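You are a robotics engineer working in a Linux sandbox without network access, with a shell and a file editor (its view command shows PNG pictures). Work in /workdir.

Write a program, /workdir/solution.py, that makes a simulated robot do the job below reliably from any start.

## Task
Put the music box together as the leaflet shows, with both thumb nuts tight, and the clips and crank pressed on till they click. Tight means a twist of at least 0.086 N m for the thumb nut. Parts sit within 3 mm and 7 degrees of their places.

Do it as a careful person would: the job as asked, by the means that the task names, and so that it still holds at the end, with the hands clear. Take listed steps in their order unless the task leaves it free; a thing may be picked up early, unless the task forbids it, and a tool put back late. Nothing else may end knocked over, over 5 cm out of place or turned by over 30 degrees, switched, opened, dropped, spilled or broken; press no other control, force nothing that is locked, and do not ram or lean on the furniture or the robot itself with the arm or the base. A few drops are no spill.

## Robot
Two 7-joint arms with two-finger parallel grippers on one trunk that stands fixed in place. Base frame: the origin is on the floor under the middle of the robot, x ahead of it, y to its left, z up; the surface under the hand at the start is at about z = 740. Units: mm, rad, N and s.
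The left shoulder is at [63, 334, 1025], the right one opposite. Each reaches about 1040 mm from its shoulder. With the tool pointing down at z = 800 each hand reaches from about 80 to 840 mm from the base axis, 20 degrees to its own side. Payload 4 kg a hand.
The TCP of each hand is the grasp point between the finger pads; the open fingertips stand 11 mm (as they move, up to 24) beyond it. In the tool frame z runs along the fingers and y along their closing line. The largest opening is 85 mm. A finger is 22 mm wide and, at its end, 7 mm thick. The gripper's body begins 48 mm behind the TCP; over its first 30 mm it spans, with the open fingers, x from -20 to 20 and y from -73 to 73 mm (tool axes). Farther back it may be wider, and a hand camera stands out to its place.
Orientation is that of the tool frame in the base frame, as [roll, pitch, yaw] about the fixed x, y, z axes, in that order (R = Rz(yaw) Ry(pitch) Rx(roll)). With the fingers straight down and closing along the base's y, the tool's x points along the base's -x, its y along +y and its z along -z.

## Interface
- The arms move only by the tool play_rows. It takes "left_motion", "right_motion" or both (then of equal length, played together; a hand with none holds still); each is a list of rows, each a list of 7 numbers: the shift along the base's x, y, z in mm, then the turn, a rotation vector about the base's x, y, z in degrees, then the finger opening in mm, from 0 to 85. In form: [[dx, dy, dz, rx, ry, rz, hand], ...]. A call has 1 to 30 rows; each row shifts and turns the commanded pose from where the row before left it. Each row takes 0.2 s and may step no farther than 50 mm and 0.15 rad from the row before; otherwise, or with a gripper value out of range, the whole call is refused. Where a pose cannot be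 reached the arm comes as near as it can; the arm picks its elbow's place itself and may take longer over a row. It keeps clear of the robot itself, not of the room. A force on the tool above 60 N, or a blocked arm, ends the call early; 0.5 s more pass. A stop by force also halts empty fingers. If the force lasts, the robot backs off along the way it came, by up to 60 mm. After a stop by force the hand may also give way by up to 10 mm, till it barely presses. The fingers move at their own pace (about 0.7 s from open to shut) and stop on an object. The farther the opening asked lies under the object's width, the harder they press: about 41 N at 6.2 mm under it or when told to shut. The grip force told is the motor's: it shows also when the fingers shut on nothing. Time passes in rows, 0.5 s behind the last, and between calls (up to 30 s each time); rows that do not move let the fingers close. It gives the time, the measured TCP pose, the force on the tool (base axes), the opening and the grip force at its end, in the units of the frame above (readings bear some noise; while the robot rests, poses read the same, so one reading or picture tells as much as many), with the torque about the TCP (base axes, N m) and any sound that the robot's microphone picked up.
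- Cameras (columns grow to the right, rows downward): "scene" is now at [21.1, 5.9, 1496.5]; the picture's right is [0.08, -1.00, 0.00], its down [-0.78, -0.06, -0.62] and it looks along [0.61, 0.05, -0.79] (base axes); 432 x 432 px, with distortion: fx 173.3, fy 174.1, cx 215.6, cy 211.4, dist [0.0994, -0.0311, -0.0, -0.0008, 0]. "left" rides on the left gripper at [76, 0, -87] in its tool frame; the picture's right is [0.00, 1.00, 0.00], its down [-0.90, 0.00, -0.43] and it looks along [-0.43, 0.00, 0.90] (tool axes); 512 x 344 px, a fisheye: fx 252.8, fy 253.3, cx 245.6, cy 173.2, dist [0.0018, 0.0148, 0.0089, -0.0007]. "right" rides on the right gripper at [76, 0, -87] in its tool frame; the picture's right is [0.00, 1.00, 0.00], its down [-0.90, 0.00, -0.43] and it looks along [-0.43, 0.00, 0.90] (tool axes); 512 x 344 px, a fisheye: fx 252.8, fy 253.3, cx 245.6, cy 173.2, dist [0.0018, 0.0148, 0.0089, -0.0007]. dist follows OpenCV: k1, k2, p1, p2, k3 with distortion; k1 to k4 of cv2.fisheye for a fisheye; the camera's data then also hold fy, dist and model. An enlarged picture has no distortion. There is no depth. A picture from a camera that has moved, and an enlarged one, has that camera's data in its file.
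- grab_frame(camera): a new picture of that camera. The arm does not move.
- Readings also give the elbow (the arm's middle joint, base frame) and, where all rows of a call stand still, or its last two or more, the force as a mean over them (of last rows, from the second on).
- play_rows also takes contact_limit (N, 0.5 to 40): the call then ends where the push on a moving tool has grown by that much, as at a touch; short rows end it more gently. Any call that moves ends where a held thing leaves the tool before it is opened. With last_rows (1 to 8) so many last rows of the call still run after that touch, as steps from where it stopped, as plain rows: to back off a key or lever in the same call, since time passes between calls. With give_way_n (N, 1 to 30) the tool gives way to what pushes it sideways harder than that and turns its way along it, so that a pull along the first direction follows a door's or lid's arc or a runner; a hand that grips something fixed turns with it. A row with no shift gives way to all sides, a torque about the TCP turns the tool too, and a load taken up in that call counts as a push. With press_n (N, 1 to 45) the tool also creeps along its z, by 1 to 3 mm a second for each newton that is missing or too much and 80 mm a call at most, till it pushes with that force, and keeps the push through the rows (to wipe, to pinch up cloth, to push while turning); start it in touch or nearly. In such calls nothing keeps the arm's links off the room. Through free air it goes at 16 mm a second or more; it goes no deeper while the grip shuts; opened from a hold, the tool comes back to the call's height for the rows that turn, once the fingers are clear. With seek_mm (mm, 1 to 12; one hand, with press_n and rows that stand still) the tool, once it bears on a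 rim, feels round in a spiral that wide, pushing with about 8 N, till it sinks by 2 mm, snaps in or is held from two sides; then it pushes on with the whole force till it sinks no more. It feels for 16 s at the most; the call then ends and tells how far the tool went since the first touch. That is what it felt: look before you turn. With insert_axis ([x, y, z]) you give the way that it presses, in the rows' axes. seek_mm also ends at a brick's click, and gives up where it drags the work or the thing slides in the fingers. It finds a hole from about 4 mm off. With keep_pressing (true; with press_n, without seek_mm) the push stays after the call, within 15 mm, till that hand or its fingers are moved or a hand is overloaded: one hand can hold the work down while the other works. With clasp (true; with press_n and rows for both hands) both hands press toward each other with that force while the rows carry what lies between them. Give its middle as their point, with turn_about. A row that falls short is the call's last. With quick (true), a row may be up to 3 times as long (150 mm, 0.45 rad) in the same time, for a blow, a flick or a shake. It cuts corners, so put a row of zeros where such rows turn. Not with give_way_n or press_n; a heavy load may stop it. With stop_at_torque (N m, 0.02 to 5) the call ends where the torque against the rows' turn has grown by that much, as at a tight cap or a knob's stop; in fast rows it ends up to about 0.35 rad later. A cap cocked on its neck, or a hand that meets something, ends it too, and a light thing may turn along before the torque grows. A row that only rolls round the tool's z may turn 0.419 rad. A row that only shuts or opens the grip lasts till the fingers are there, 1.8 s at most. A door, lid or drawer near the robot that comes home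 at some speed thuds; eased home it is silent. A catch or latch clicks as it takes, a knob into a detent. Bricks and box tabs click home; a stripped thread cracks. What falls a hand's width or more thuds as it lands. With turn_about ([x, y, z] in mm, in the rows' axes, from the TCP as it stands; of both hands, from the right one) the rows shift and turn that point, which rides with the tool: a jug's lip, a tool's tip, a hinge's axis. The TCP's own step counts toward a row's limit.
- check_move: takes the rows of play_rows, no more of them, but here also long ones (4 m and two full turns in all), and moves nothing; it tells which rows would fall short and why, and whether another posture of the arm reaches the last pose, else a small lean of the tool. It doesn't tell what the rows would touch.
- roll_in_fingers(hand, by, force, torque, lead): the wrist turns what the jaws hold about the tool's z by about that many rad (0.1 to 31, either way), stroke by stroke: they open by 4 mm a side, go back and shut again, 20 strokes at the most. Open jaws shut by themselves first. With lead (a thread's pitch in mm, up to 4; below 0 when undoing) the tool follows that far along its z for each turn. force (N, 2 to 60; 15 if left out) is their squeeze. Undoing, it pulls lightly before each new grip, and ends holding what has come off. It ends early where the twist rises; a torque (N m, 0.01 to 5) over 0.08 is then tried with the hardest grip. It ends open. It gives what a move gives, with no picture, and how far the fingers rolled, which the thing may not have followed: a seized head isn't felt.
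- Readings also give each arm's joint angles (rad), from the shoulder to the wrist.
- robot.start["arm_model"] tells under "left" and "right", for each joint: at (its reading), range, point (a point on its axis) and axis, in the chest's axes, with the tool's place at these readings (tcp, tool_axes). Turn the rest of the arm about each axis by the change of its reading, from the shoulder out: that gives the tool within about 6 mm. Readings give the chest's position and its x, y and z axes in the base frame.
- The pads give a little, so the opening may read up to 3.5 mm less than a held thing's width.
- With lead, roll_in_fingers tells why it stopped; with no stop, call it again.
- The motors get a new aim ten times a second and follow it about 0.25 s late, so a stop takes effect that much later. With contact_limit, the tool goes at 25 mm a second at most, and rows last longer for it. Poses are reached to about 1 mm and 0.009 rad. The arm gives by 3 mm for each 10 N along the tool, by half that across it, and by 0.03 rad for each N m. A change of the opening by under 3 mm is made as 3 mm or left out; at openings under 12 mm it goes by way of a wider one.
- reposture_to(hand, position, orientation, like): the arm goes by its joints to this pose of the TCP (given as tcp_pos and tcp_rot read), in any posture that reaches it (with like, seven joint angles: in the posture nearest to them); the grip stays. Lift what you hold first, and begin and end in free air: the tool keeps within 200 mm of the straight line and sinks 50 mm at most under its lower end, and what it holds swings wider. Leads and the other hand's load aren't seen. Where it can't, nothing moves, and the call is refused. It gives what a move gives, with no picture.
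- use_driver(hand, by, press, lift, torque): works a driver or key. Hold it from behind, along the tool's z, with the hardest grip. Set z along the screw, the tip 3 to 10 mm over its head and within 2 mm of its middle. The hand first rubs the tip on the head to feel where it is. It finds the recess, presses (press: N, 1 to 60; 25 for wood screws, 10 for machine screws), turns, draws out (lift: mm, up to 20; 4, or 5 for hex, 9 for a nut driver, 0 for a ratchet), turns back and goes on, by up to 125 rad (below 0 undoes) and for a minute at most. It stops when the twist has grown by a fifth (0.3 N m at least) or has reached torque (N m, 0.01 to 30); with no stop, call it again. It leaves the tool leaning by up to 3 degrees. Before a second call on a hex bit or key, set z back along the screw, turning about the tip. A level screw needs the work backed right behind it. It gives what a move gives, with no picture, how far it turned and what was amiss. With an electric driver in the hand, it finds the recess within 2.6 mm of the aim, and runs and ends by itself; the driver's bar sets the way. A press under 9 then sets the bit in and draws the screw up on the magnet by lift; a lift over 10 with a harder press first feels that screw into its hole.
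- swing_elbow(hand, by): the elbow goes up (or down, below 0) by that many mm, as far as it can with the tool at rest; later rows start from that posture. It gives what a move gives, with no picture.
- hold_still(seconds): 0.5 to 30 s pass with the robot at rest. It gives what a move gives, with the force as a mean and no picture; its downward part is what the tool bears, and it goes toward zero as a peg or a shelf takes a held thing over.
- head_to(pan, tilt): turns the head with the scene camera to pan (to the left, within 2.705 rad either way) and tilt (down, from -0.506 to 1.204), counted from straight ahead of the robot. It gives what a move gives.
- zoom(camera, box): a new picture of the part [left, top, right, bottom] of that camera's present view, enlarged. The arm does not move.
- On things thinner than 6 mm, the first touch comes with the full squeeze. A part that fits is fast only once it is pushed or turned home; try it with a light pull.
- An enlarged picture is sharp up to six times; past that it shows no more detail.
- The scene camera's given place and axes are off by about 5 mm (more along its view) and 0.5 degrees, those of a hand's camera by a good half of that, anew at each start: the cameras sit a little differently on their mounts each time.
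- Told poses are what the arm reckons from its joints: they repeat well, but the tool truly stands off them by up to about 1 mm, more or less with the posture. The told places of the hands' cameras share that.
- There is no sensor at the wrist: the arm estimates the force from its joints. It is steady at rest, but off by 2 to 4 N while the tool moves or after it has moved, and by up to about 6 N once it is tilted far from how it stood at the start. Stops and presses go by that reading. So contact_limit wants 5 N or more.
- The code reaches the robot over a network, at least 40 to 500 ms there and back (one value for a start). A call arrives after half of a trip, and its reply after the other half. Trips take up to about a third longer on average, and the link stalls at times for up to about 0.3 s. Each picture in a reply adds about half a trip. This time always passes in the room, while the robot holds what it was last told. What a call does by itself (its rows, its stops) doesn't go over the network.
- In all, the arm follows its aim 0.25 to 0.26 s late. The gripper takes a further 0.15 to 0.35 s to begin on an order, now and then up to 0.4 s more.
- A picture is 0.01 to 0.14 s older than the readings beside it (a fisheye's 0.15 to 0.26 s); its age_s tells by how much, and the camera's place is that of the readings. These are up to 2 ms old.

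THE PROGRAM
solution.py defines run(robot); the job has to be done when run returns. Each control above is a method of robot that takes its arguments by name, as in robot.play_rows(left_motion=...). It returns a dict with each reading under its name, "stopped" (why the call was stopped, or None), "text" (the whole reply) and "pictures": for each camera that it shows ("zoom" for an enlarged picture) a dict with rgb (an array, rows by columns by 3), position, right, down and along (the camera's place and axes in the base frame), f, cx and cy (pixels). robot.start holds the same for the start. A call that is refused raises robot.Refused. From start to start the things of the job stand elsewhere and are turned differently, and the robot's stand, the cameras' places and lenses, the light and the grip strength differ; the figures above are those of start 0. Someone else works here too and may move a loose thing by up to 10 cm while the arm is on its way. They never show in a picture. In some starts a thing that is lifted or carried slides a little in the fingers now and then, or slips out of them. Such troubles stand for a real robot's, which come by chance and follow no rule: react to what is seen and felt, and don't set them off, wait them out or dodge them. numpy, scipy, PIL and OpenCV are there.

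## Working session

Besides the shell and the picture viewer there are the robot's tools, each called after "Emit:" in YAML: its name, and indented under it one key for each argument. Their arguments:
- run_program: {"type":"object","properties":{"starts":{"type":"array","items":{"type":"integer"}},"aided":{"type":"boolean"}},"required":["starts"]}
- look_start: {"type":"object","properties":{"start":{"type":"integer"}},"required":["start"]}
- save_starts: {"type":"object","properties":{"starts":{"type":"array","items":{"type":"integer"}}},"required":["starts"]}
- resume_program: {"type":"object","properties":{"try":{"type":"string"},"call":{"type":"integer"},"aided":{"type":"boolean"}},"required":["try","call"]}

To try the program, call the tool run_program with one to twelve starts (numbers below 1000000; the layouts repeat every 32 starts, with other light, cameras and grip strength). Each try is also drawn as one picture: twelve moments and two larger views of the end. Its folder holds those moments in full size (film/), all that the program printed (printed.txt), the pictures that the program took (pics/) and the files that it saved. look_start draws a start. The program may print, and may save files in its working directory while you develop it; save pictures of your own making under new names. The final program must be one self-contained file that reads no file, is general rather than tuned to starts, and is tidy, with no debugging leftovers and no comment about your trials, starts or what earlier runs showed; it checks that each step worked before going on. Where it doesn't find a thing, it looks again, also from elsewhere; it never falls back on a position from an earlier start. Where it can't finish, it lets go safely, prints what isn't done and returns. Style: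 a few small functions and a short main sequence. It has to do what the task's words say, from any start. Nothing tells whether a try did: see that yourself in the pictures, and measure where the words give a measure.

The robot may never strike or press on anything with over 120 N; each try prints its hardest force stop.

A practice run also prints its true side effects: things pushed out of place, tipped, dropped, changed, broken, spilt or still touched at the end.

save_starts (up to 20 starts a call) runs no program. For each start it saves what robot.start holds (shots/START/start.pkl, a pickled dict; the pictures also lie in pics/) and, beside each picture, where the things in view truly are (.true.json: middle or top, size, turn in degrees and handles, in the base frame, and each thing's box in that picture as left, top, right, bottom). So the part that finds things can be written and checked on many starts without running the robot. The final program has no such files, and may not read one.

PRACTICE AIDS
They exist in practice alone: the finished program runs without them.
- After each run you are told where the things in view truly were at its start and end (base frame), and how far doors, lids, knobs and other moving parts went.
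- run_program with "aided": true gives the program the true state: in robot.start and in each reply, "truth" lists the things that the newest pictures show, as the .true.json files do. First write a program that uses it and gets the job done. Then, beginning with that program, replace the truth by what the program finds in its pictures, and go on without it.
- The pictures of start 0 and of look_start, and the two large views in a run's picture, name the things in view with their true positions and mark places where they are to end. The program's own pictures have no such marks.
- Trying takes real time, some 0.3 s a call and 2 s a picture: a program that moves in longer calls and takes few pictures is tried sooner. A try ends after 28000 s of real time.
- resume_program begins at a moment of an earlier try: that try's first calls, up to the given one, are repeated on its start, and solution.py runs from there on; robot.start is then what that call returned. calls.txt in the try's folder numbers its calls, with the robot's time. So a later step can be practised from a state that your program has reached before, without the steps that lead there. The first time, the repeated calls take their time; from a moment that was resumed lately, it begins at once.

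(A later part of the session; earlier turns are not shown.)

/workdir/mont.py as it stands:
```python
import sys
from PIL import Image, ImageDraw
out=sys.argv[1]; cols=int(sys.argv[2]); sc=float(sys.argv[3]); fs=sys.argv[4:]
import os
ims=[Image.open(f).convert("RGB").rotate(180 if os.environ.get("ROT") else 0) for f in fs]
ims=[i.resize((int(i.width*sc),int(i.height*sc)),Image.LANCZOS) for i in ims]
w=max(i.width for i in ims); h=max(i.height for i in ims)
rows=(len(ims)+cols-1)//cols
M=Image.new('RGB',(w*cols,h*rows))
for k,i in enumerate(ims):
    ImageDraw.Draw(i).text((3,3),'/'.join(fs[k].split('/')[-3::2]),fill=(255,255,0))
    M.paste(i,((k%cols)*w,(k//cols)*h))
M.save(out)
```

Emit:
run_program:
  starts: [0]
  aided: true

```text
start 0: the program ran to its end; ended at 68 s after 45 calls; force stops 0; side effects: none; picture: runs/006_start0/film.png
truly, at the start (base frame, mm): pin cylinder middle [675.0, 388.0, 772.0], turned 5.0 degrees; comb block middle [500.0, 132.0, 758.0], turned 115.0 degrees; steel comb middle [500.0, 282.0, 759.0], turned -85.0 degrees; flywheel middle [460.0, -65.0, 767.0], turned -6.0 degrees; trinket drawer middle [503.0, -315.0, 764.0], turned -47.0 degrees; clear cover middle [715.0, -190.0, 789.0], turned 52.0 degrees; bearing clip middle [758.0, 312.0, 746.0], turned 167.0 degrees; bearing clip middle [499.0, 397.0, 754.0], turned 124.0 degrees; thumb nut middle [523.0, 479.0, 755.0], turned 147.0 degrees; thumb nut middle [426.0, 167.0, 752.0], turned -135.0 degrees; crank middle [581.0, -188.0, 763.0], turned 55.0 degrees; music box work board middle [600.0, 79.0, 758.0], turned -85.0 degrees; music box case middle [645.0, 83.0, 789.0], turned -85.0 degrees
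truly, at the end (base frame, mm): pin cylinder middle [675.0, 388.0, 772.0], turned 5.0 degrees; comb block middle [500.0, 132.0, 758.0], turned 115.0 degrees; steel comb middle [500.0, 282.0, 759.0], turned -85.0 degrees; flywheel middle [460.0, -65.0, 767.0], turned -6.0 degrees; trinket drawer middle [503.0, -315.0, 764.0], turned -47.0 degrees; clear cover middle [715.0, -190.0, 789.0], turned 52.0 degrees; bearing clip middle [758.0, 312.0, 746.0], turned 167.0 degrees; bearing clip middle [499.0, 397.0, 754.0], turned 124.0 degrees; thumb nut middle [523.0, 479.0, 755.0], turned 147.0 degrees; thumb nut middle [426.0, 167.0, 752.0], turned -135.0 degrees; crank middle [581.0, -188.0, 763.0], turned 55.0 degrees; music box case middle [645.0, 83.0, 789.0], turned -85.0 degrees; music box work board middle [600.0, 79.0, 758.0], turned -85.0 degrees; music box leaflet middle [943.0, 91.0, 873.0], turned -96.0 degrees
.0], 'yaw': -47.0, 'tilt': 4, 'foot_top_z': [747.0, 780.0]}, {'name': 'clear cover', 'centre': [715.0, -190.0, 789.0], 'size': [178.0, 108.0, 82.0], 'yaw': 52.0, 'tilt': 0, 'foot_top_z': [748.0, 830.0]}, {'name': 'bearing clip', 'centre': [758.0, 312.0, 746.0], 'size': [12.0, 34.0, 17.0], 'yaw': 167.0, 'tilt': 90, 'foot_top_z': [740.0, 752.0]}, {'name': 'bearing clip', 'centre': [499.0, 397.0, 754.0], 'size': [12.0, 34.0, 17.0], 'yaw': 124.0, 'tilt': 90, 'foot_top_z': [748.0, 760.0]}, {'name': 'thumb nut', 'centre': [523.0, 479.0, 755.0], 'size': [22.0, 22.0, 15.0], 'yaw': 147.0, 'tilt': 0, 'foot_top_z': [748.0, 763.0]}, {'name': 'thumb nut', 'centre': [426.0, 167.0, 752.0], 'size': [22.0, 22.0, 15.0], 'yaw': -135.0, 'tilt': 38, 'foot_top_z': [737.0, 767.0]}, {'name': 'crank', 'centre': [581.0, -188.0, 763.0], 'size': [16.0, 40.0, 39.0], 'yaw': 55.0, 'tilt':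 30, 'foot_top_z': [736.0, 790.0]}, {'name': 'music box case', 'centre': [645.0, 83.0, 789.0], 'size': [210.0, 136.0, 82.0], 'yaw': -85.0, 'tilt': 0, 'foot_top_z': [748.0, 830.0]}, {'name': 'music box work board', 'centre': [600.0, 79.0, 758.0], 'size': [840.0, 320.0, 36.0], 'yaw': -85.0, 'tilt': 0, 'foot_top_z': [740.0, 776.0]}, {'name': 'music box leaflet', 'centre': [943.0, 91.0, 873.0], 'size': [420.0, 193.0, 265.0], 'yaw': -96.0, 'tilt': 0, 'foot_top_z': [740.0, 1005.0]}], 'pictures': {}}
t: 66.9
left_tcp_pos: [450.1, 399.6, 1000.1]
left_tcp_rot: [-3.14, 0.0, 0.003]
left_force: [-2.6, -0.7, 0.8]
left_ft_torque: [-0.01, -0.51, -0.02]
left_finger_gap: 0.0
left_grip_force: 28.0
left_joint angles: [-0.412, 0.274, -0.3, 1.705, 0.089, 1.175, 0.086]
left_elbow: [159.9, 379.9, 1429.8]
right_tcp_pos: [644.6, 11.3, 900.0]
right_tcp_rot: [-3.14, 0.433, -1.573]
right_force: [-1.2, 0.1, -0.3]
right_ft_torque: [0.18, -0.06, -0.15]
right_finger_gap: 85.1
right_grip_force: 0.1
right_joint angles: [0.482, 0.895, 0.314, 1.049, -0.719, 1.18, -1.6]
right_elbow: [355.0, -182.0, 1286.8]
chest position: [0.0, -0.1, 1024.7]
chest axes: [[1.0, 0.0, 0.0], [0.0, 1.0, 0.0], [0.0, 0.0, 1.0]]
head pan, tilt: [0.077, 0.906]
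dict_keys(['stopped', 'text', 't', 'left_tcp_pos', 'left_tcp_rot', 'left_force', 'left_ft_torque', 'left_finger_gap', 'left_grip_force', 'left_joint angles', 'left_elbow', 'right_tcp_pos', 'right_tcp_rot', 'right_force', 'right_ft_torque', 'right_finger_gap', 'right_grip_force', 'right_joint angles', 'right_elbow', 'chest position', 'chest axes', 'head pan, tilt', 'truth', 'pictures'])
cpu 0.4658450289999999
```

```bash
cd /workdir; cp -r runs/006_start0 keep/; cut -c1-520 runs/006_start0/printed.txt | sed -n '2,200p' | grep -v "times; it" | grep -v "^\[{" | head -26; Z=($(ls runs/006_start0/pics/*zoom.png)); echo ${#Z[@]}; python3 mont.py v/a.png 4 0.85 ${Z[0]} ${Z[2]} ${Z[3]} ${Z[@]:13:5}; python3 -c "
import time,numpy as np
t=time.process_time(); a=np.random.rand(2000,2000)
for i in range(10): np.sin(a)
print('cpu',time.process_time()-t)"
```

```text
right -> [400.1, -350.4, 1075.9] [3.14, 0.0, 3.142] None [-0.892, 0.159, -0.956, 1.662, 0.129, 1.389, 3.061] 3.8
left -> [560.2, 329.9, 898.8] [-3.141, 0.0, 3.141] None [0.571, 0.757, 1.004, 1.566, -0.672, 1.197, -2.578] 5.6
85 85.1 0.0 6.5
60 60.4 0.1 8.0
40 40.5 0.1 9.6
20 20.3 0.0 11.1
0 0.0 29.7 12.8
left -> [559.8, 329.5, 950.7] [-3.14, 0.002, 3.14] None [0.585, 0.695, 1.042, 1.487, -0.611, 1.311, -2.627] 14.9
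rep left -> [601.9, 83.1, 914.9] [3.14, 0.172, -3.138] None [1.077, 1.286, 1.812, 1.363, -1.389, 1.693, -2.803] 18.0
rep left -> [617.7, 129.7, 910.4] [3.141, 0.26, 2.091] None [0.641, 0.731, 0.71, 1.422, -0.766, 1.086, -1.838] 21.9
rep left -> [667.4, 120.7, 915.1] [-3.14, 0.178, 1.047] None [0.269, 0.958, 0.066, 0.764, -0.225, 1.477, -1.25] 24.7
rep left -> [656.7, 85.6, 921.8] [-3.14, -0.087, 0.173] None [0.307, 0.869, -0.257, 0.944, 0.258, 1.283, -0.707] 27.4
rep left -> [449.6, 99.8, 899.9] [3.14, 0.0, 1.572] None [0.972, 0.548, 0.66, 1.731, -0.389, 0.997, -1.74] 32.5
rep right -> [449.7, -116.9, 1021.1] [-3.136, 1.079, -1.562] None [-0.216, 0.461, -0.084, 1.957, -1.105, 1.272, -0.761] 44.3
rep left -> [450.0, 99.6, 899.8] [3.14, -0.005, -0.004] None [0.3, 0.52, -0.34, 1.705, 0.208, 0.948, -0.717] 52.0
rep left -> [449.8, 400.1, 1000.4] [-3.14, 0.0, 0.003] None [-0.414, 0.272, -0.3, 1.705, 0.087, 1.175, 0.087] 55.8
rep right -> [450.3, -199.8, 1000.1] [3.138, 0.003, -1.573] None [0.649, 0.3, 0.443, 1.677, -0.143, 1.197, -1.744] 59.5
rep right -> [583.2, 47.3, 899.9] [-3.14, 0.44, -2.616] None [1.267, 0.915, 1.175, 1.552, -1.159, 0.913, -2.442] 63.3
rep right -> [644.6, 11.3, 900.0] [-3.14, 0.433, -1.573] None [0.482, 0.895, 0.314, 1.049, -0.719, 1.18, -1.6] 66.9
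refused it found no way there; nothing moved
{'stopped': None, 'text': 'right hand would fall short: row 1 (row 1: joint 4 at its end (1 is at the shoulder); short by 196.0 mm and 0.0 rad; no clear posture reaches the last pose from here)', 'right hand would fall short': 'row 1 (row 1: joint 4 at its end (1 is at the shoulder); short by 196.0 mm and 0.0 rad; no clear posture reaches the last pose from here)', 'truth': [{'name': 'pin cylinder', 'centre': [675.0, 388.0, 772.0], 'size': [34.0, 34.0, 183.0], 'yaw': 5.0, 'tilt': 90, 'foot_top_z': [752.0, 792.0]}, 
{'stopped': None, 'text': 'every row is in reach', 'every row is in reach': '', 'truth': [{'name': 'pin cylinder', 'centre': [675.0, 388.0, 772.0], 'size': [34.0, 34.0, 183.0], 'yaw': 5.0, 'tilt': 90, 'foot_top_z': [752.0, 792.0]}, {'name': 'comb block', 'centre': [500.0, 132.0, 758.0], 'size': [70.0, 22.0, 20.0], 'yaw': 115.0, 'tilt': 0, 'foot_top_z': [748.0, 768.0]}, {'name': 'steel comb', 'centre': [500.0, 282.0, 759.0], 'size': [70.0, 44.0, 6.0], 'yaw': -85.0, 'tilt': 0, 'foot_top_z': [756.0, 762.0]}, {'name': 
t: 66.9
left_tcp_pos: [450.1, 399.6, 1000.1]
left_tcp_rot: [-3.14, 0.0, 0.003]
left_force: [-2.6, -0.7, 0.8]
21
cpu 0.5173079309999999
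```

View /workdir/v/a.png

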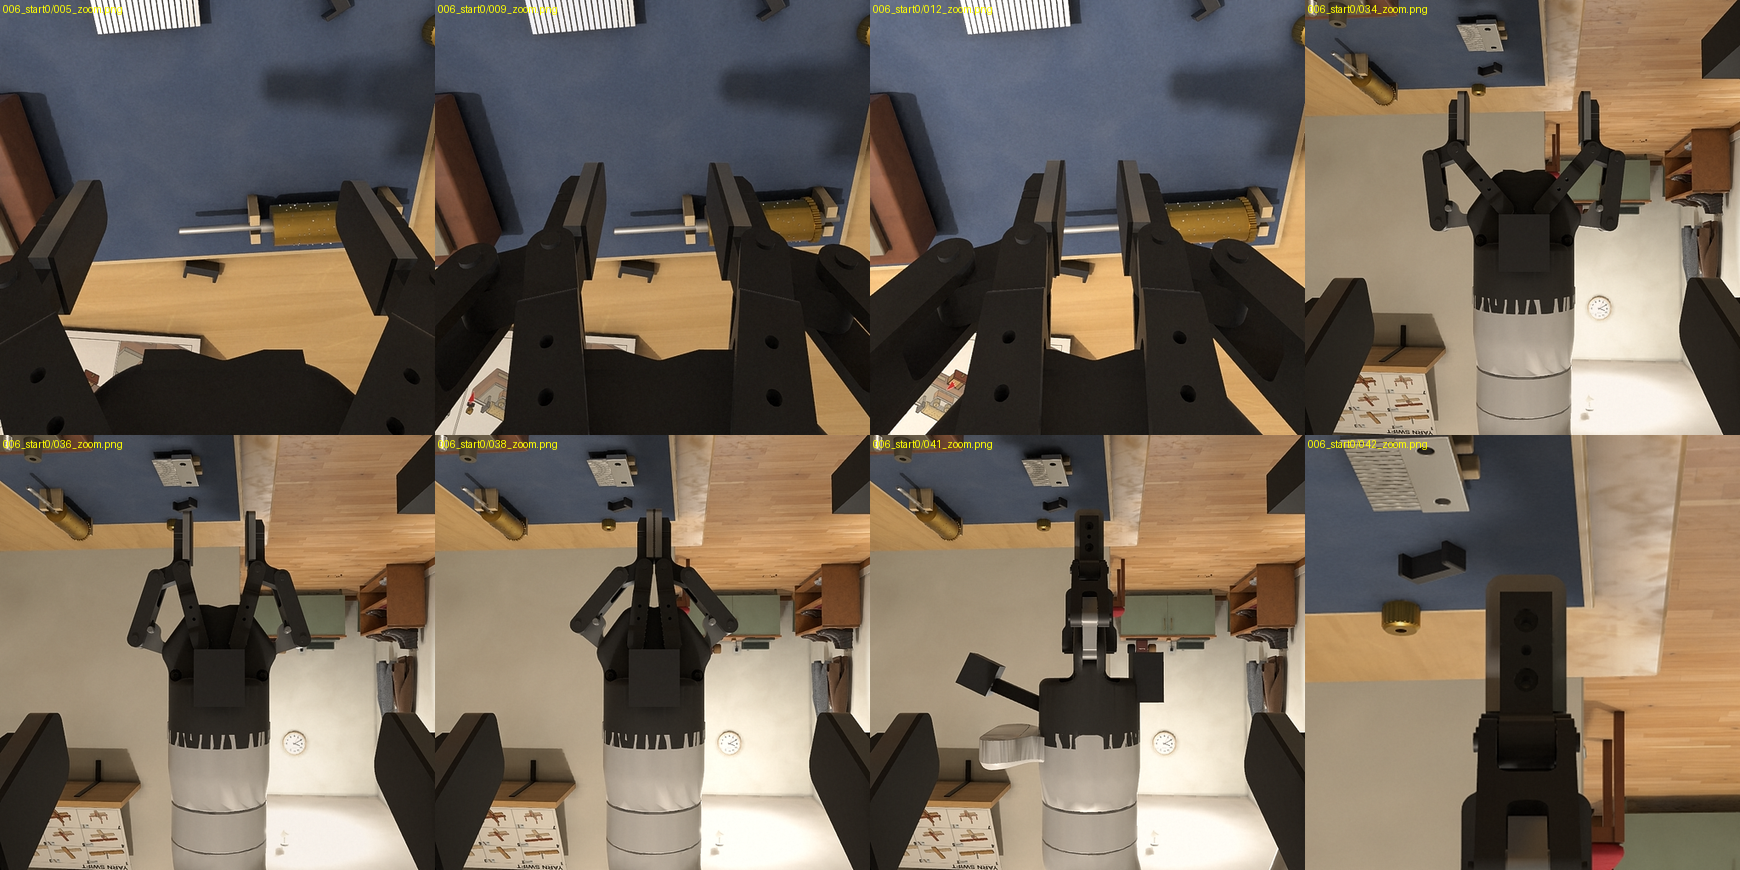

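```bash
cd /workdir; cat > dev.py <<'E'
import json,glob,numpy as np,cv2
from PIL import Image
from scipy.spatial.transform import Rotation as Rot
np.set_printoptions(precision=2,suppress=True,linewidth=170)
def load(f):
    f=f.replace('.png','').replace('.json','')
    d=json.load(open(f+'.json'))
    for k in ('position','right','down','along'): d[k]=np.array(d[k],float)
    d['rgb']=np.array(Image.open(f+'.png').convert('RGB')); return d
def zooms(run): return [load(f) for f in sorted(glob.glob(run+'/pics/*_zoom.png'),key=lambda f:int(f.split('/')[-1].split('_')[0]))]
def proj(p,P):
    d=np.asarray(P,float)-p['position']; z=d@p['along']
    return np.stack([p['cx']+p['f']*(d@p['right'])/z,p['cy']+p['f']*(d@p['down'])/z],-1)
def ortho(p,o,a,b,ra,rb,s=4,grid=10,gamma=1):
    A,B=np.meshgrid(np.arange(ra[0],ra[1],1/s),np.arange(rb[0],rb[1],1/s))
    uv=proj(p,np.array(o,float)+A[...,None]*np.array(a)+B[...,None]*np.array(b)).astype(np.float32)
    im=cv2.remap(p['rgb'],uv[...,0],uv[...,1],cv2.INTER_CUBIC)
    im=(255*(im/255)**gamma).astype(np.uint8); ov=im.copy()
    for v in np.arange(np.ceil(ra[0]/grid)*grid,ra[1],grid):
        x=int(round((v-ra[0])*s)); cv2.line(ov,(x,0),(x,9999),(0,255,0),1)
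    for v in np.arange(np.ceil(rb[0]/grid)*grid,rb[1],grid):
        y=int(round((v-rb[0])*s)); cv2.line(ov,(0,y),(9999,y),(0,255,0),1)
    im=cv2.addWeighted(im,.7,ov,.3,0)
    for v in np.arange(np.ceil(ra[0]/grid)*grid,ra[1],grid): cv2.putText(im,'%d'%v,(int((v-ra[0])*s)+1,10),0,.35,(255,255,0))
    for v in np.arange(np.ceil(rb[0]/grid)*grid,rb[1],grid): cv2.putText(im,'%d'%v,(1,int((v-rb[0])*s)-1),0,.35,(255,255,0))
    return im
def sheet(ims,cols,out='v/a.png',sc=1):
    if sc!=1: ims=[cv2.resize(i,None,fx=sc,fy=sc,interpolation=cv2.INTER_AREA) for i in ims]
    w=max(i.shape[1] for i in ims); h=max(i.shape[0] for i in ims)
    M=np.zeros((h*((len(ims)+cols-1)//cols),w*cols,3),np.uint8)
    for k,i in enumerate(ims): M[k//cols*h:k//cols*h+i.shape[0],k%cols*w:k%cols*w+i.shape[1]]=i if i.ndim==3 else i[...,None]
    Image.fromarray(M).save(out)
def ray(p,uv):
    d=p['along']+p['right']*(uv[0]-p['cx'])/p['f']+p['down']*(uv[1]-p['cy'])/p['f']; return d/np.linalg.norm(d)
def tri(obs):
    A=np.zeros((3,3)); b=np.zeros(3)
    for p,uv in obs:
        d=ray(p,uv); M=np.eye(3)-np.outer(d,d); A+=M; b+=M@p['position']
    return np.linalg.solve(A,b)
E
python3 - <<'E'
from dev import *
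Z=zooms('keep/006_start0')
ims=[ortho(Z[i],[450,100,900],[1,0,0],[0,0,-1],(-110,110),(-190,40),2,20,.6) for i in (13,14,15,16)]
sheet(ims,4)
Z4=zooms('keep/004_start0')
a=np.radians(5); ex=np.array([np.cos(a),np.sin(a),0]); ey=np.array([-np.sin(a),np.cos(a),0]); ez=np.array([0,0,1.]); o=np.array([645,83,748.])
K=lambda P: np.array([(P-o)@ex,(P-o)@ey,(P-o)@ez])
A,B,C,D=Z4[7],Z4[8],Z4[9],Z4[10]
print('stud R',K(tri([(A,(188,225)),(C,(184,292)),(D,(203,342))])))
print('stud L',K(tri([(A,(285,217)),(C,(285,288)),(D,(195,309))])))
print('bush',K(tri([(A,(381,212)),(C,(392,255)),(D,(202,218))])))
print('case FL top',K(tri([(A,(437,122)),(C,(482,156)),(D,(90,115))])))
print('case FL bot',K(tri([(C,(468,104)),(D,(104,56))])))
print('plate FL',K(tri([(A,(403,160)),(C,(432,196)),(D,(143,164))])))
print('plate FR',K(tri([(A,(105,183)),(C,(79,214))])))
print('plate BL',K(tri([(A,(394,316)),(D,(385,166))])))
sheet([Z[i]['rgb'] for i in (6,8,18,19)],4,'v/b.png',.85)
E
```

```text
stud R [-32.67 -31.77  79.66]
stud L [-32.07  15.84  79.19]
bush [-24.11  68.39  60.39]
case FL top [-64.9  102.9   36.71]
case FL bot [-64.51 103.96   4.25]
plate FL [-47.73  84.07  44.15]
plate FR [-49.2  -82.77  42.59]
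plate BL [51.68 84.85 48.5 ]
```

View /workdir/v/a.png

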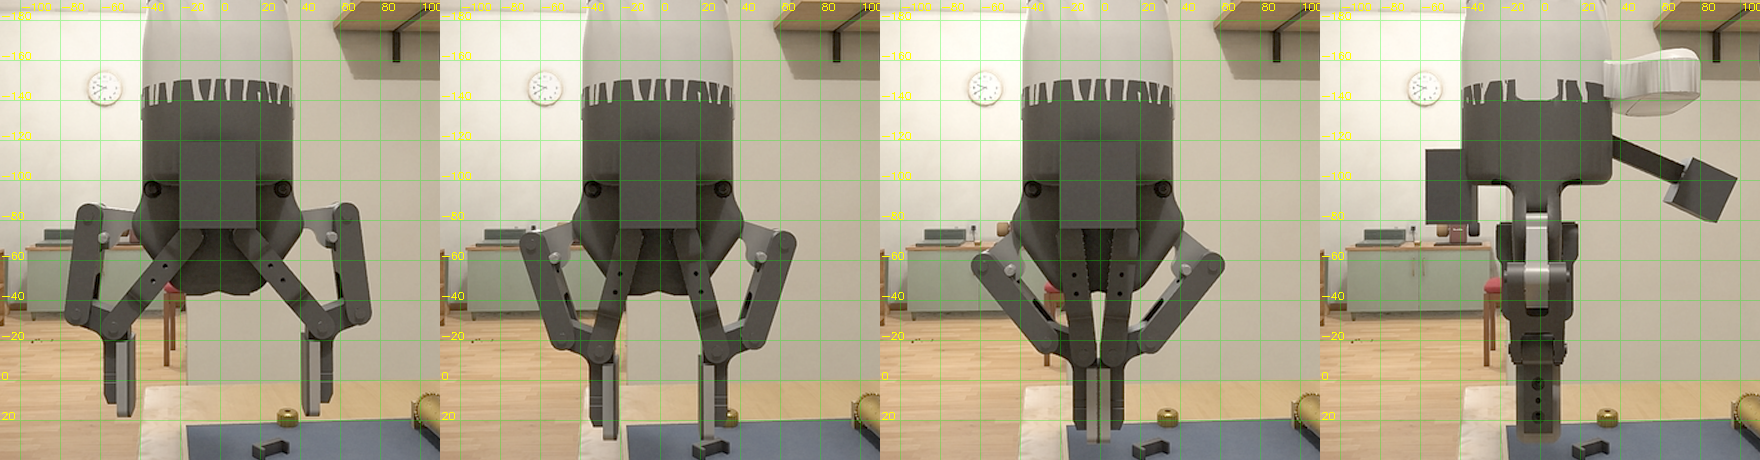

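View /workdir/v/b.png

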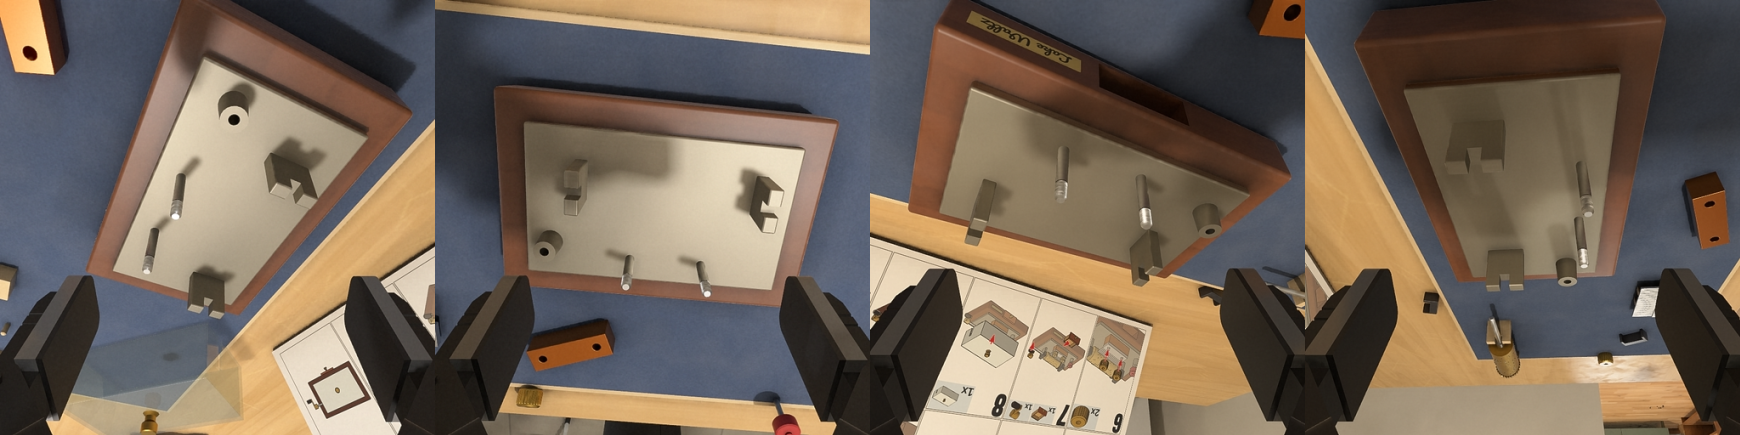

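```bash
cd /workdir; mkdir -p src
cat > src/10_geometry.py <<'E'
"""Puts the music box together as its leaflet shows.

Every part is described as a few solids. Poses come from fitting these solids to enlarged camera pictures;
grasps are planned so that the hand is clear both where a part lies and where it goes. Lengths are in mm.
"""
import itertools
from dataclasses import dataclass, field

import cv2
import numpy as np
from scipy.spatial.transform import Rotation

# ---------------------------------------------------------------- poses (4 x 4 matrices)

X, Y, Z = AXES = np.eye(3)
inv = np.linalg.inv


def norm(v):
    return np.linalg.norm(v, axis=-1)


def unit(v):
    return v / np.maximum(norm(v), 1e-9)[..., None]


def dot(a, b):
    return (a * b).sum(-1)


def frame(place=(0, 0, 0), axes=AXES):
    pose = np.eye(4)
    pose[:3, :3], pose[:3, 3] = axes, place
    return pose


def turn(axis, degrees):
    return frame(axes=cv2.Rodrigues(unit(np.asarray(axis, float)) * np.radians(degrees))[0])


def apply(pose, points):
    return np.asarray(points) @ pose[:3, :3].T + pose[:3, 3]


def rotvec(pose):
    return Rotation.from_matrix(pose[..., :3, :3]).as_rotvec()


def between(a, b):
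    """The angle between two directions, in degrees."""
    return np.degrees(np.arccos(np.clip(dot(unit(a), unit(b)), -1, 1)))


def tipping(a, b):
    """The shortest turn that takes direction a to direction b."""
    axis = np.cross(a, b)
    return turn(axis if norm(axis) > 1e-6 else np.cross(a, AXES[np.argmin(np.abs(a))]), between(a, b))


def nudged(pose, twist, about):
    """The pose, turned about a point by twist[:3] (rad) and shifted by twist[3:]."""
    return frame(about + twist[3:], cv2.Rodrigues(np.array(twist[:3], float))[0]) @ frame(-about) @ pose


def twist_between(a, b, about):
    """The twist with which nudged(a, twist, about) is b."""
    change = b @ inv(a)
    return np.r_[rotvec(change), apply(change, about) - about]


def spread(low, high, step):
    """The middles of equal pieces, about one step long, between two values."""
    count = max(1, round(abs(high - low) / step))
    return low + (high - low) * (np.arange(count) + 0.5) / count


# ---------------------------------------------------------------- solids

@dataclass
class Box:
    """A box between two corners with rounded edges. One without a colour only marks an outline."""
    low: tuple
    high: tuple
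    colour: str = ''
    fillet: float = 0.0

    def edges(self, step):
        """Yields point, tangent, the normals of the two faces that meet there, and the radius of the rounding."""
        ends = np.array([self.low, self.high], float)
        for (a, b, c), i, j in itertools.product(((0, 1, 2), (1, 2, 0), (2, 0, 1)), (0, 1), (0, 1)):
            if ends[1, a] - ends[0, a] > 2 * self.fillet + 1:
                for along in spread(ends[0, a] + self.fillet, ends[1, a] - self.fillet, step):
                    point = along * AXES[a] + ends[i, b] * AXES[b] + ends[j, c] * AXES[c]
                    yield point, AXES[a], (2 * i - 1) * AXES[b], (2 * j - 1) * AXES[c], self.fillet

    def skin(self, step):
        """Yields point and normal all over the surface."""
        ends = np.array([self.low, self.high], float)
        for (a, b, c), i in itertools.product(((0, 1, 2), (1, 2, 0), (2, 0, 1)), (0, 1)):
            for u, v in itertools.product(spread(*ends[:, b], step), spread(*ends[:, c], step)):
                yield ends[i, a] * AXES[a] + u * AXES[b] + v * AXES[c], (2 * i - 1) * AXES[a]


@dataclass
class Lathe:
    """A turned solid along one of the axes; its profile lists (height, radius), its bores (height, radius) too."""
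    origin: tuple
    axis: int
    profile: list
    colour: str
    bores: tuple = ()

    def ring(self, height, radius, step):
        along, u, v = np.roll(AXES, -self.axis, 0)
        for angle in spread(0, 2 * np.pi, min(step / radius, 0.5)):
            out = np.cos(angle) * u + np.sin(angle) * v
            yield self.origin + height * along + radius * out, along, out

    def outline(self):
        corners = np.array([(self.profile[0][0], 0), *self.profile, (self.profile[-1][0], 0)], float)
        return corners, unit(np.diff(corners, axis=0)[:, ::-1] * (-1, 1))

    def edges(self, step):
        corners, normals = self.outline()
        for (height, radius), first, second in zip(corners[1:], normals, normals[1:]):
            for point, along, out in self.ring(height, radius, step):
                yield point, np.cross(along, out), first @ (along, out), second @ (along, out), 0.0
        for (low, radius), (high, other) in zip(corners, corners[1:]):
            if radius == other and high - low > 2:
                for height, side in itertools.product(spread(low, high, step * 0.6), (1, -1)):
                    yield self.origin + height * AXES[self.axis], side * AXES[self.axis], 0 * X, 0 * X, radius

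    def skin(self, step):
        corners, normals = self.outline()
        for a, b, normal in zip(corners, corners[1:], normals):
            for share in spread(0, 1, step / norm(b - a)) if norm(b - a) > step / 3 else ():
                for point, along, out in self.ring(*(a + share * (b - a)), step):
                    yield point, normal @ (along, out)


@dataclass
class Hole:
    """The mouth of a round hole in a face."""
    origin: tuple
    normal: np.ndarray
    radius: float
    colour: str = ''

    def edges(self, step):
        for point, along, out in Lathe(self.origin, np.argmax(np.abs(self.normal)), [], '').ring(0, self.radius, step / 2):
            yield point, np.cross(along, out), self.normal, self.normal, 0.0


class Shape:
    """Solids that make one thing, with points along its edges and over its surface."""

    def __init__(self, solids, step=None):
        self.solids = solids
        filled = [s for s in solids if s.colour]
        self.boxes = np.array([(s.low, s.high) for s in filled if isinstance(s, Box)], float).reshape(-1, 2, 3)
        self.rods = np.array([(*s.origin, *AXES[s.axis], a[0], b[0], min(a[1], b[1])) for s in filled if isinstance(s, Lathe)
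                              for a, b in zip(s.profile, s.profile[1:]) if b[0] > a[0]], float).reshape(-1, 9)
        if step:
            self.sample_edges(step)
            self.sample_skin(filled, step * 1.3)

    def sample_edges(self, step):
        edges = [np.array(column, float) for column in zip(*(e for s in self.solids for e in s.edges(step)))]
        point, _, first, second, radius = edges
        over_first, over_second, over_both = (self.contains(point + 0.2 * (a * first + b * second))
                                              for a, b in ((1, -1), (-1, 1), (1, 1)))
        flat = dot(first, second) > 0.99
        inner = over_both & (over_first != over_second)
        keep = (norm(first) == 0) | flat | inner | ~(over_first | over_second | over_both)
        first[inner & over_first] *= -1
        second[inner & over_second] *= -1
        radius[inner] = 0
        self.edges = [column[keep] for column in (*edges, flat)]

    def sample_skin(self, filled, step):
        point, normal, colour = map(np.array, zip(*((p, n, s.colour) for s in filled for p, n in s.skin(step))))
        keep = ~self.contains(point + 0.2 * normal)
        for hole in (s for s in self.solids if isinstance(s, Hole)):
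            keep &= norm(point - hole.origin) > hole.radius + 0.5
        self.skin = point[keep], normal[keep], colour[keep]
        self.cloud = np.vstack([point[keep], self.edges[0][norm(self.edges[2]) > 0]])
        self.middle = (self.cloud.min(0) + self.cloud.max(0)) / 2
        self.radius = norm(self.cloud - self.middle).max()

    def distance(self, points):
        """How far points are outside the solids (below 0: inside)."""
        points = points[..., None, :]
        out = np.maximum(self.boxes[:, 0] - points, points - self.boxes[:, 1])
        offset = points - self.rods[:, :3]
        along = dot(offset, self.rods[:, 3:6])
        across = norm(offset - along[..., None] * self.rods[:, 3:6]) - self.rods[:, 8]
        to_rods = np.maximum(across, np.maximum(self.rods[:, 6] - along, along - self.rods[:, 7]))
        return np.concatenate([norm(np.maximum(out, 0)) + np.minimum(out.max(-1), 0), to_rods], -1).min(-1)

    def contains(self, points):
        return self.distance(points) < 0

    def hides(self, points, eye, margin=0.0):
        """Which points the solids, grown by a margin, hide from an eye."""
        start = points[:, None]
        ray = eye - start + 1e-7
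        a, b = (self.boxes[:, 0] - margin - start) / ray, (self.boxes[:, 1] + margin - start) / ray
        hidden = (np.maximum(np.minimum(a, b).max(-1), 0) < np.minimum(np.maximum(a, b).min(-1), 1)).any(1)
        if len(self.rods):
            offset, axis = start - self.rods[:, :3], self.rods[:, 3:6]
            at, rate = dot(offset, axis), dot(ray, axis)
            a, b = (self.rods[:, 6] - margin - at) / rate, (self.rods[:, 7] + margin - at) / rate
            square = dot(ray, ray) - rate ** 2 + 1e-9
            middle = (at * rate - dot(offset, ray)) / square
            half = np.sqrt(np.maximum(middle ** 2 - (dot(offset, offset) - at ** 2 - (self.rods[:, 8] + margin) ** 2) / square, 0))
            hidden |= (np.maximum(np.maximum(np.minimum(a, b), middle - half), 0) < np.minimum(np.maximum(a, b), middle + half)).any(1)
        return hidden

    def outline(self, eye, most=None):
        """Points, tangents and weights of the edges that an eye sees."""
        point, tangent, first, second, radius, flat = self.edges
        sight = unit(eye - point)
        facing_first, facing_second = dot(first, sight), dot(second, sight)
        smooth = norm(first) == 0
        rim = smooth | (facing_first * facing_second < 0)
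        chosen = np.flatnonzero(rim | (np.minimum(facing_first, facing_second) > 0.15))
        if most:
            chosen = chosen[::len(chosen) // most + 1]
        point, tangent, first, second, radius, flat, sight, smooth, rim = (c[chosen] for c in (*self.edges, sight, smooth, rim))
        both = first + second
        out = unit(np.cross(tangent, sight))
        out = np.where(rim[:, None], out * np.where(smooth | (dot(out, both) > 0), 1, -1)[:, None], unit(both))
        probe = point + np.where(smooth[:, None], (radius[:, None] + 0.15) * out, 0.15 * both)
        seen = ~self.hides(probe, eye)
        weight = np.where(rim | flat, 1.0, np.where(dot(first, second) > 0.5, 0.2, 0.35))
        return (point + radius[:, None] * (out - both))[seen], tangent[seen], weight[seen]


E
cat > src/30_vision.py <<'E'
# ---------------------------------------------------------------- pictures

class View:
    """An enlarged picture with the pose of its camera."""

    def __init__(self, picture, correction=np.eye(4)):
        axes = Rotation.from_matrix(np.column_stack([picture[k] for k in ('right', 'down', 'along')])).as_matrix()
        self.pose = frame(picture['position'], axes) @ correction
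        self.f, self.centre = picture['f'], np.array([picture['cx'], picture['cy']])
        self.rgb = np.asarray(picture['rgb'], np.float32)
        self.size = np.array(self.rgb.shape[1::-1])
        self.screens = []
        self.slopes = {}

    @property
    def eye(self):
        return self.pose[:3, 3]

    def project(self, points):
        local = (points - self.eye) @ self.pose[:3, :3]
        return self.centre + self.f * local[..., :2] / np.maximum(local[..., 2:], 1)

    def rays(self, pixels):
        flat = (np.asarray(pixels) - self.centre) / self.f
        return unit(flat @ self.pose[:3, :2].T + self.pose[:3, 2])

    def at_height(self, pixels, height):
        rays = self.rays(pixels)
        return self.eye + rays * ((height - self.eye[2]) / np.minimum(rays[..., 2:], -1e-3))

    def scale(self, point):
        """Pixels to a millimetre at a point."""
        return self.f / max(dot(point - self.eye, self.pose[:3, 2]), 1)

    def shows(self, points):
        """Which points are in the picture and not behind the things listed as its screens."""
        pixels = self.project(points)
        shown = ((pixels > 3) & (pixels < self.size - 4)).all(-1)
        for shape, pose, margin in self.screens:
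            back = inv(pose)
            shown &= ~shape.hides(apply(back, points), apply(back, self.eye), margin)
        return shown

    def slope(self, blur):
        """Gradients of brightness and, counting more since shadows leave it alone, of hue."""
        if blur not in self.slopes:
            tones = np.log(cv2.GaussianBlur(self.rgb, (0, 0), blur) + 20)
            tones = tones @ np.array([[0.33, 1.2, 0.8], [0.34, -1.2, 0.8], [0.33, 0, -1.6]], np.float32)
            self.slopes[blur] = [cv2.Sobel(tones, -1, *order, scale=(blur + 0.5) / 8) for order in ((1, 0), (0, 1))]
        return self.slopes[blur]

    def nearest_edges(self, pixels, normals, reach, faint):
        """How far along each normal the likeliest edge lies, and how clear it is (0 to 1)."""
        steps = np.linspace(-reach, reach, 2 * int(min(reach, 14)) + 3)
        where = (pixels[:, None] + steps[:, None] * normals[:, None]).astype(np.float32)
        across, down = (cv2.remap(g, where, None, cv2.INTER_LINEAR) for g in self.slope(2.0 if reach > 14 else 1.0))
        nx, ny = normals.T[:, :, None, None]
        strength = np.maximum(norm(across * nx + down * ny) - norm(down * nx - across * ny), 0)
        before, here, after = strength[:, :-2], strength[:, 1:-1], strength[:, 2:]
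        clear = here ** 2 / (here ** 2 + faint ** 2) * (here >= before) * (here > after)
        best = np.arange(len(pixels)), np.argmax(clear * here ** 0.5 * np.exp(-1.5 * (steps[1:-1] / reach) ** 2), 1)
        lean = (before - after)[best] / np.minimum(2 * (before - 2 * here + after)[best], -1e-9)
        return steps[1:-1][best[1]] + np.clip(lean, -1, 1) * (steps[1] - steps[0]), clear[best]


def edge_errors(shape, pose, view, reach, faint):
    """For the edge points in sight: the points, their pixels to a mm of movement, errors in pixels, weights, clarity."""
    points, tangents, weights = shape.outline(apply(inv(pose), view.eye))
    points, tangents = apply(pose, points), tangents @ pose[:3, :3].T
    shown = view.shows(points)
    if shown.sum() < 3:
        return None
    points, tangents, weights = points[shown], tangents[shown], weights[shown]
    pixels = view.project(points)
    along = view.project(points + 0.1 * tangents) - pixels
    normals = unit(along)[:, ::-1] * (1, -1)
    rates = np.stack([dot(view.project(points + 0.1 * axis) - pixels, normals) * 10 for axis in AXES], 1)
    errors, clear = view.nearest_edges(pixels, normals, reach, faint)
    return points, rates, errors, weights * np.minimum(10 * norm(along) / norm(rates), 1), clear


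def fit(shape, pose, views, reaches=(4, 4, 3, 2, 1.5, 1, 1, 0.7, 0.7), doubt=(20, 20, 20, 15, 15, 15), axes=AXES, faint=0.02):
    """Moves a pose till the shape's edges lie on those in the pictures; also gives the share of edges that do.

    doubt tells how far off the first pose may be: in degrees about the axes, and in mm along them.
    """
    first, shifts = pose, np.zeros((len(views), 3))
    scaled = np.kron(np.eye(2), axes) / np.r_[np.radians(doubt[:3]), doubt[3:]]
    slack = 0.4 if len(views) > 1 else 0.01
    for reach in reaches:
        middle = apply(pose, shape.middle)
        normal = np.eye(6 + shifts.size) / slack ** 2
        normal[:6, :6] = scaled @ scaled.T
        pull = normal @ np.r_[twist_between(pose, first, middle), -shifts.ravel()]
        matched, total = 0.0, 1e-9
        for i, view in enumerate(views):
            scale = view.scale(middle)
            pixels = max(reach * scale, 2.5)
            found = edge_errors(shape, frame(shifts[i]) @ pose, view, pixels, faint)
            if found is None:
                continue
            points, rates, errors, weights, clear = found
            rows = np.zeros((len(points), len(pull)))
            rows[:, :3], rows[:, 3:6], rows[:, 6 + 3 * i:9 + 3 * i] = np.cross(points - middle, rates), rates, rates
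            trust = weights * clear / (errors ** 2 + (0.3 * pixels) ** 2) / 4
            normal += rows.T @ (rows * trust[:, None])
            pull += rows.T @ (errors * trust)
            matched += np.sum(weights * clear * np.exp(-0.5 * (errors / max(1.0, 0.3 * scale)) ** 2))
            total += weights.sum()
        step = np.linalg.solve(normal, pull)
        pose, shifts = nudged(pose, step[:6], middle), shifts + step[6:].reshape(-1, 3)
    return pose, matched / total


E
cat > dv.py <<'E'
# dev: loads src and adds drawing + dimension fitting
from dev import *
import os
for _f in sorted(glob.glob('/workdir/src/*.py')): exec(compile(open(_f).read(),_f,'exec'))
def draw(view,items,crop=None,size=500,gamma=.75):
    pts=[]
    for shape,pose in items:
        p,t,w=shape.outline(apply(inv(pose),view.eye)); p=apply(pose,p); s=view.shows(p); pts.append((view.project(p[s]),w[s]))
    im=(255*(view.rgb/255)**gamma).astype(np.uint8)
    if crop and len(pts[0][0]):
        a=pts[0][0]; c=(a.min(0)+a.max(0))/2; h=(a.max(0)-a.min(0)).max()/2*crop
    else: c=view.size/2; h=view.size.max()/2
    k=size/2/h; M=np.array([[k,0,size/2-k*c[0]],[0,k,size/2-k*c[1]]])
    im=cv2.warpAffine(im,M,(size,size),flags=cv2.INTER_CUBIC)
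    for a,w in pts:
        for (u,v),ww in zip(a@M[:,:2].T+M[:,2],w): cv2.circle(im,(int(u*16),int(v*16)),10,(0,255,0) if ww>.9 else (255,0,255),-1,cv2.LINE_AA,4)
    return im
def fit_dims(make,dims,groups,free,iters=4,reaches=(2,1.5,1,.7),faint=.02):
    """groups: list of [pose,[views]]; each has own pose"""
    dims=dict(dims)
    for it in range(iters):
        sh=make(**dims); reach=reaches[min(it,len(reaches)-1)]
        alt=[make(**{**dims,k:dims[k]+.02}) for k in free]
        H=np.eye(len(free))/2**2; g=np.zeros(len(free))
        from scipy.spatial import cKDTree
        sc=[]
        for G in groups:
            G[0],s=fit(sh,G[0],G[1],(reach*1.5,reach,reach),faint=faint); sc.append(s)
            rows=[];ws=[];es=[]
            for i,v in enumerate(G[1]):
                mid=apply(G[0],sh.middle); px=max(reach*v.scale(mid),2.5)
                p,r,e,w,c=edge_errors(sh,G[0],v,px,faint)
                J=[]
                for a in alt:
                    q=apply(G[0],a.outline(apply(inv(G[0]),v.eye))[0]); d,ix=cKDTree(q).query(p)
                    J.append(np.where(d<.1,dot(q[ix]-p,r)/.02,0))
                ex=np.zeros((len(p),3*len(G[1]))); ex[:,3*i:3*i+3]=r
                rows.append(np.c_[np.array(J).T,np.cross(p-mid,r),r,ex]); ws.append(w*c/(e**2+(.3*px)**2)); es.append(e)
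            A=np.vstack(rows);w=np.concatenate(ws);e=np.concatenate(es); n=len(free)
            N=A.T@(A*w[:,None]); b=A.T@(e*w); N[n:,n:]+=np.diag(np.r_[np.ones(6)*1e-2,np.ones(3*len(G[1]))*25]); 
            K=N[:n,n:]@inv(N[n:,n:]); H+=N[:n,:n]-K@N[n:,:n]; g+=b[:n]-K@b[n:]
        st=np.linalg.solve(H,g)
        for k,s in zip(free,st): dims[k]+=float(s)
    sd=np.sqrt(np.diag(inv(H)))
    print(' '.join(f'{k}={dims[k]:.2f}({s:.2f})' for k,s in zip(free,sd)),'\nscores',np.array(sc))
    return dims
E
cat > m_case.py <<'E'
from dv import *
import pickle
def make(L=105,W=68,H=34,f=2,pl=85,pw=50,ph=40,pf=.7,sx=-34,sy1=16,sy2=-32,sr=3,sh=76,bx=-26,by=69,br=8,bh=56,bi=2.8,px=24,py1=48,py2=-66,pt=4,pW=13,pH=82,sw=3.3,sb=70,qf=.4,dw=26,dl=5,dh=28):
    s=[Box((-W,-L,0),(W,L,H),'wood',f),Box((-pw,-pl,H-2),(pw,pl,ph),'steel',pf),Box((-W,-dw,dl),(-W+.01,dw,dh))]
    s=s[:2]
    for y in (sy1,sy2): s.append(Lathe((sx,y,0),2,[(ph,sr),(sh-.8,sr),(sh,sr-.8)],'steel'))
    s+=[Lathe((bx,by,0),2,[(ph,br),(bh,br)],'steel'),Hole((bx,by,bh),Z,bi)]
    for y in (py1,py2):
        s+=[Box((px-pW,y-pt,ph),(px-sw,y+pt,pH),'steel',qf),Box((px+sw,y-pt,ph),(px+pW,y+pt,pH),'steel',qf),Box((px-sw,y-pt,ph),(px+sw,y+pt,sb),'steel',qf)]
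    return Shape(s,3)
import inspect
def defaults(f): return {k:float(v.default) for k,v in inspect.signature(f).parameters.items()}
if __name__=='__main__':
    Z4=zooms('keep/004_start0'); Z6=zooms('keep/006_start0')
    pics=Z4[7:11]+Z6[5:9]+Z6[18:20]
    T=frame((645,83,748))@turn(Z,5); sh=make()
    G=[]
    for p in pics:
        v=View(p); P,s=fit(sh,T,[v],(6,6,4,4,3,2,2,1.5,1)); G.append([P,[v]])
    G[7][1]+= [View(p) for p in Z6[9:13]]
    d=defaults(make)
    d=fit_dims(make,d,G,[k for k in d if k not in('L',)],7,(3,3,2,1.5,1,.7))
    sh=make(**d)
    for P,v in G: print(P[:3,3],np.degrees(rotvec(P)))
    sheet([draw(G[i][1][0],[(sh,G[i][0])],1.02,800) for i in (3,8)],2)
E
time python3 m_case.py
python3 - <<'E'
import pickle,numpy as np
from scipy.spatial.transform import Rotation as Rot
for s in range(0,20,2):
    d=pickle.load(open(f'/workdir/shots/{s}/start.pkl','rb')); p=d['pictures']['left']; R=Rot.from_euler('xyz',d['left_tcp_rot']).inv(); q=d['pictures']['scene']
    print(s,R.apply(p['position']-d['left_tcp_pos']).round(1),R.apply(p['along']).round(2),p['f'],p['cx'],p['cy'],p['rgb'].shape,q['f'],q['rgb'].shape,q['position'],d['chest position'],d['left_tcp_pos'],d['right_tcp_pos'])
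E
```

```text
W=67.89(0.03) H=35.34(0.16) f=1.87(0.25) pl=84.93(0.07) pw=49.77(0.08) ph=42.15(0.12) pf=-0.10(0.26) sx=-34.20(0.05) sy1=16.10(0.05) sy2=-32.04(0.05) sr=2.85(0.02) sh=78.93(0.11) bx=-26.16(0.05) by=68.99(0.06) br=7.39(0.03) bh=58.90(0.10) bi=2.54(0.04) px=22.59(0.10) py1=47.52(0.09) py2=-64.62(0.10) pt=3.93(0.15) pW=13.44(0.18) pH=85.46(0.23) sw=2.60(0.20) sb=72.01(0.47) qf=1.78(0.59) dw=26.00(2.00) dl=5.00(2.00) dh=28.00(2.00) 
scores [0.78 0.74 0.73 0.71 0.75 0.76 0.76 0.72 0.73 0.7 ]
[645.82  82.67 748.01] [-0.06  0.47  4.44]
[645.28  83.23 747.15] [-0.1   0.09  4.31]
[647.68  83.53 747.29] [0.13 0.52 4.5 ]
[647.08  78.78 748.76] [ 0.04 -0.04  4.66]
[646.26  82.86 747.54] [-0.17  0.59  4.44]
[646.85  80.66 748.94] [0.27 0.24 4.47]
[645.78  80.22 748.73] [ 0.31 -0.25  4.43]
[645.67  80.38 748.57] [-0.09 -0.27  4.52]
[642.19  82.49 749.53] [-0.21  0.04  4.6 ]
[644.12  80.2  748.93] [-0.14  0.22  4.56]
0 [ 76.    0.1 -86.7] [-0.43 -0.    0.9 ] 252.8 245.6 173.2 (344, 512, 3) 173.3 (432, 432, 3) [  21.1    5.9 1496.5] [0.0, -0.1, 1024.7] [470.1, 414.8, 1062.3] [373.5, -44.3, 1075.3]
2 [ 76.   -0.  -86.8] [-0.43  0.    0.9 ] 252.8 245.6 173.2 (344, 512, 3) 184.9 (432, 432, 3) [2.1400e+01 1.4000e+00 1.4965e+03] [0.1, -0.0, 1024.8] [462.1, 287.7, 1056.3] [532.7, -104.9, 1004.9]
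4 [ 76.3   0.3 -86.5] [-0.43 -0.    0.9 ] 252.8 245.6 173.2 (344, 512, 3) 208.2 (432, 432, 3) [  13.6  -17.9 1489.9] [0.1, 0.1, 1024.8] [454.7, 65.3, 1098.1] [465.0, -280.7, 1060.7]
6 [ 76.1   0.3 -87. ] [-0.43 -0.    0.9 ] 252.8 245.6 173.2 (344, 512, 3) 174.4 (432, 432, 3) [2.010e+01 4.000e-01 1.495e+03] [0.0, 0.2, 1024.8] [485.9, 243.5, 1040.1] [449.6, -95.4, 1058.0]
8 [ 76.2   0.2 -87. ] [-0.43  0.    0.9 ] 252.8 245.6 173.2 (344, 512, 3) 191.1 (432, 432, 3) [ 3.1500e+01 -1.3000e+00  1.5134e+03] [-0.1, 0.0, 1024.9] [471.3, 270.4, 1035.5] [429.7, -163.4, 1111.5]
10 [ 76.1   0.2 -86.7] [-0.43 -0.    0.9 ] 252.8 245.6 173.2 (344, 512, 3) 181.0 (432, 432, 3) [  25.1  -20.4 1506. ] [0.2, -0.0, 1024.7] [435.8, 148.4, 1051.9] [464.4, -282.8, 1014.9]
12 [ 76.2   0.3 -86.9] [-0.43 -0.    0.9 ] 252.8 245.6 173.2 (344, 512, 3) 173.1 (432, 432, 3) [  23.    -3.5 1498.9] [0.1, -0.0, 1025.0] [479.8, 255.1, 1074.3] [447.9, -105.2, 1036.5]
14 [ 76.2  -0.1 -86.5] [-0.43 -0.    0.9 ] 252.8 245.6 173.2 (344, 512, 3) 196.0 (432, 432, 3) [  28.8  -10.2 1509.2] [0.0, 0.1, 1024.8] [510.0, 188.4, 1006.7] [494.0, -226.7, 1051.9]
16 [ 76.2   0.1 -86.8] [-0.43 -0.    0.9 ] 252.8 245.6 173.2 (344, 512, 3) 171.5 (432, 432, 3) [  19.1    3.9 1493.7] [-0.1, 0.1, 1024.7] [468.9, 275.0, 1075.0] [439.5, -134.8, 1061.0]
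18 [ 76.2   0.1 -86.9] [-0.43 -0.    0.9 ] 252.8 245.6 173.2 (344, 512, 3) 175.7 (432, 432, 3) [  21.4  -10.  1497.4] [-0.1, -0.1, 1024.9] [515.1, 274.9, 1004.5] [513.9, -175.9, 1008.5]
real	0m22.271s
user	0m25.874s
sys	0m0.533s
```

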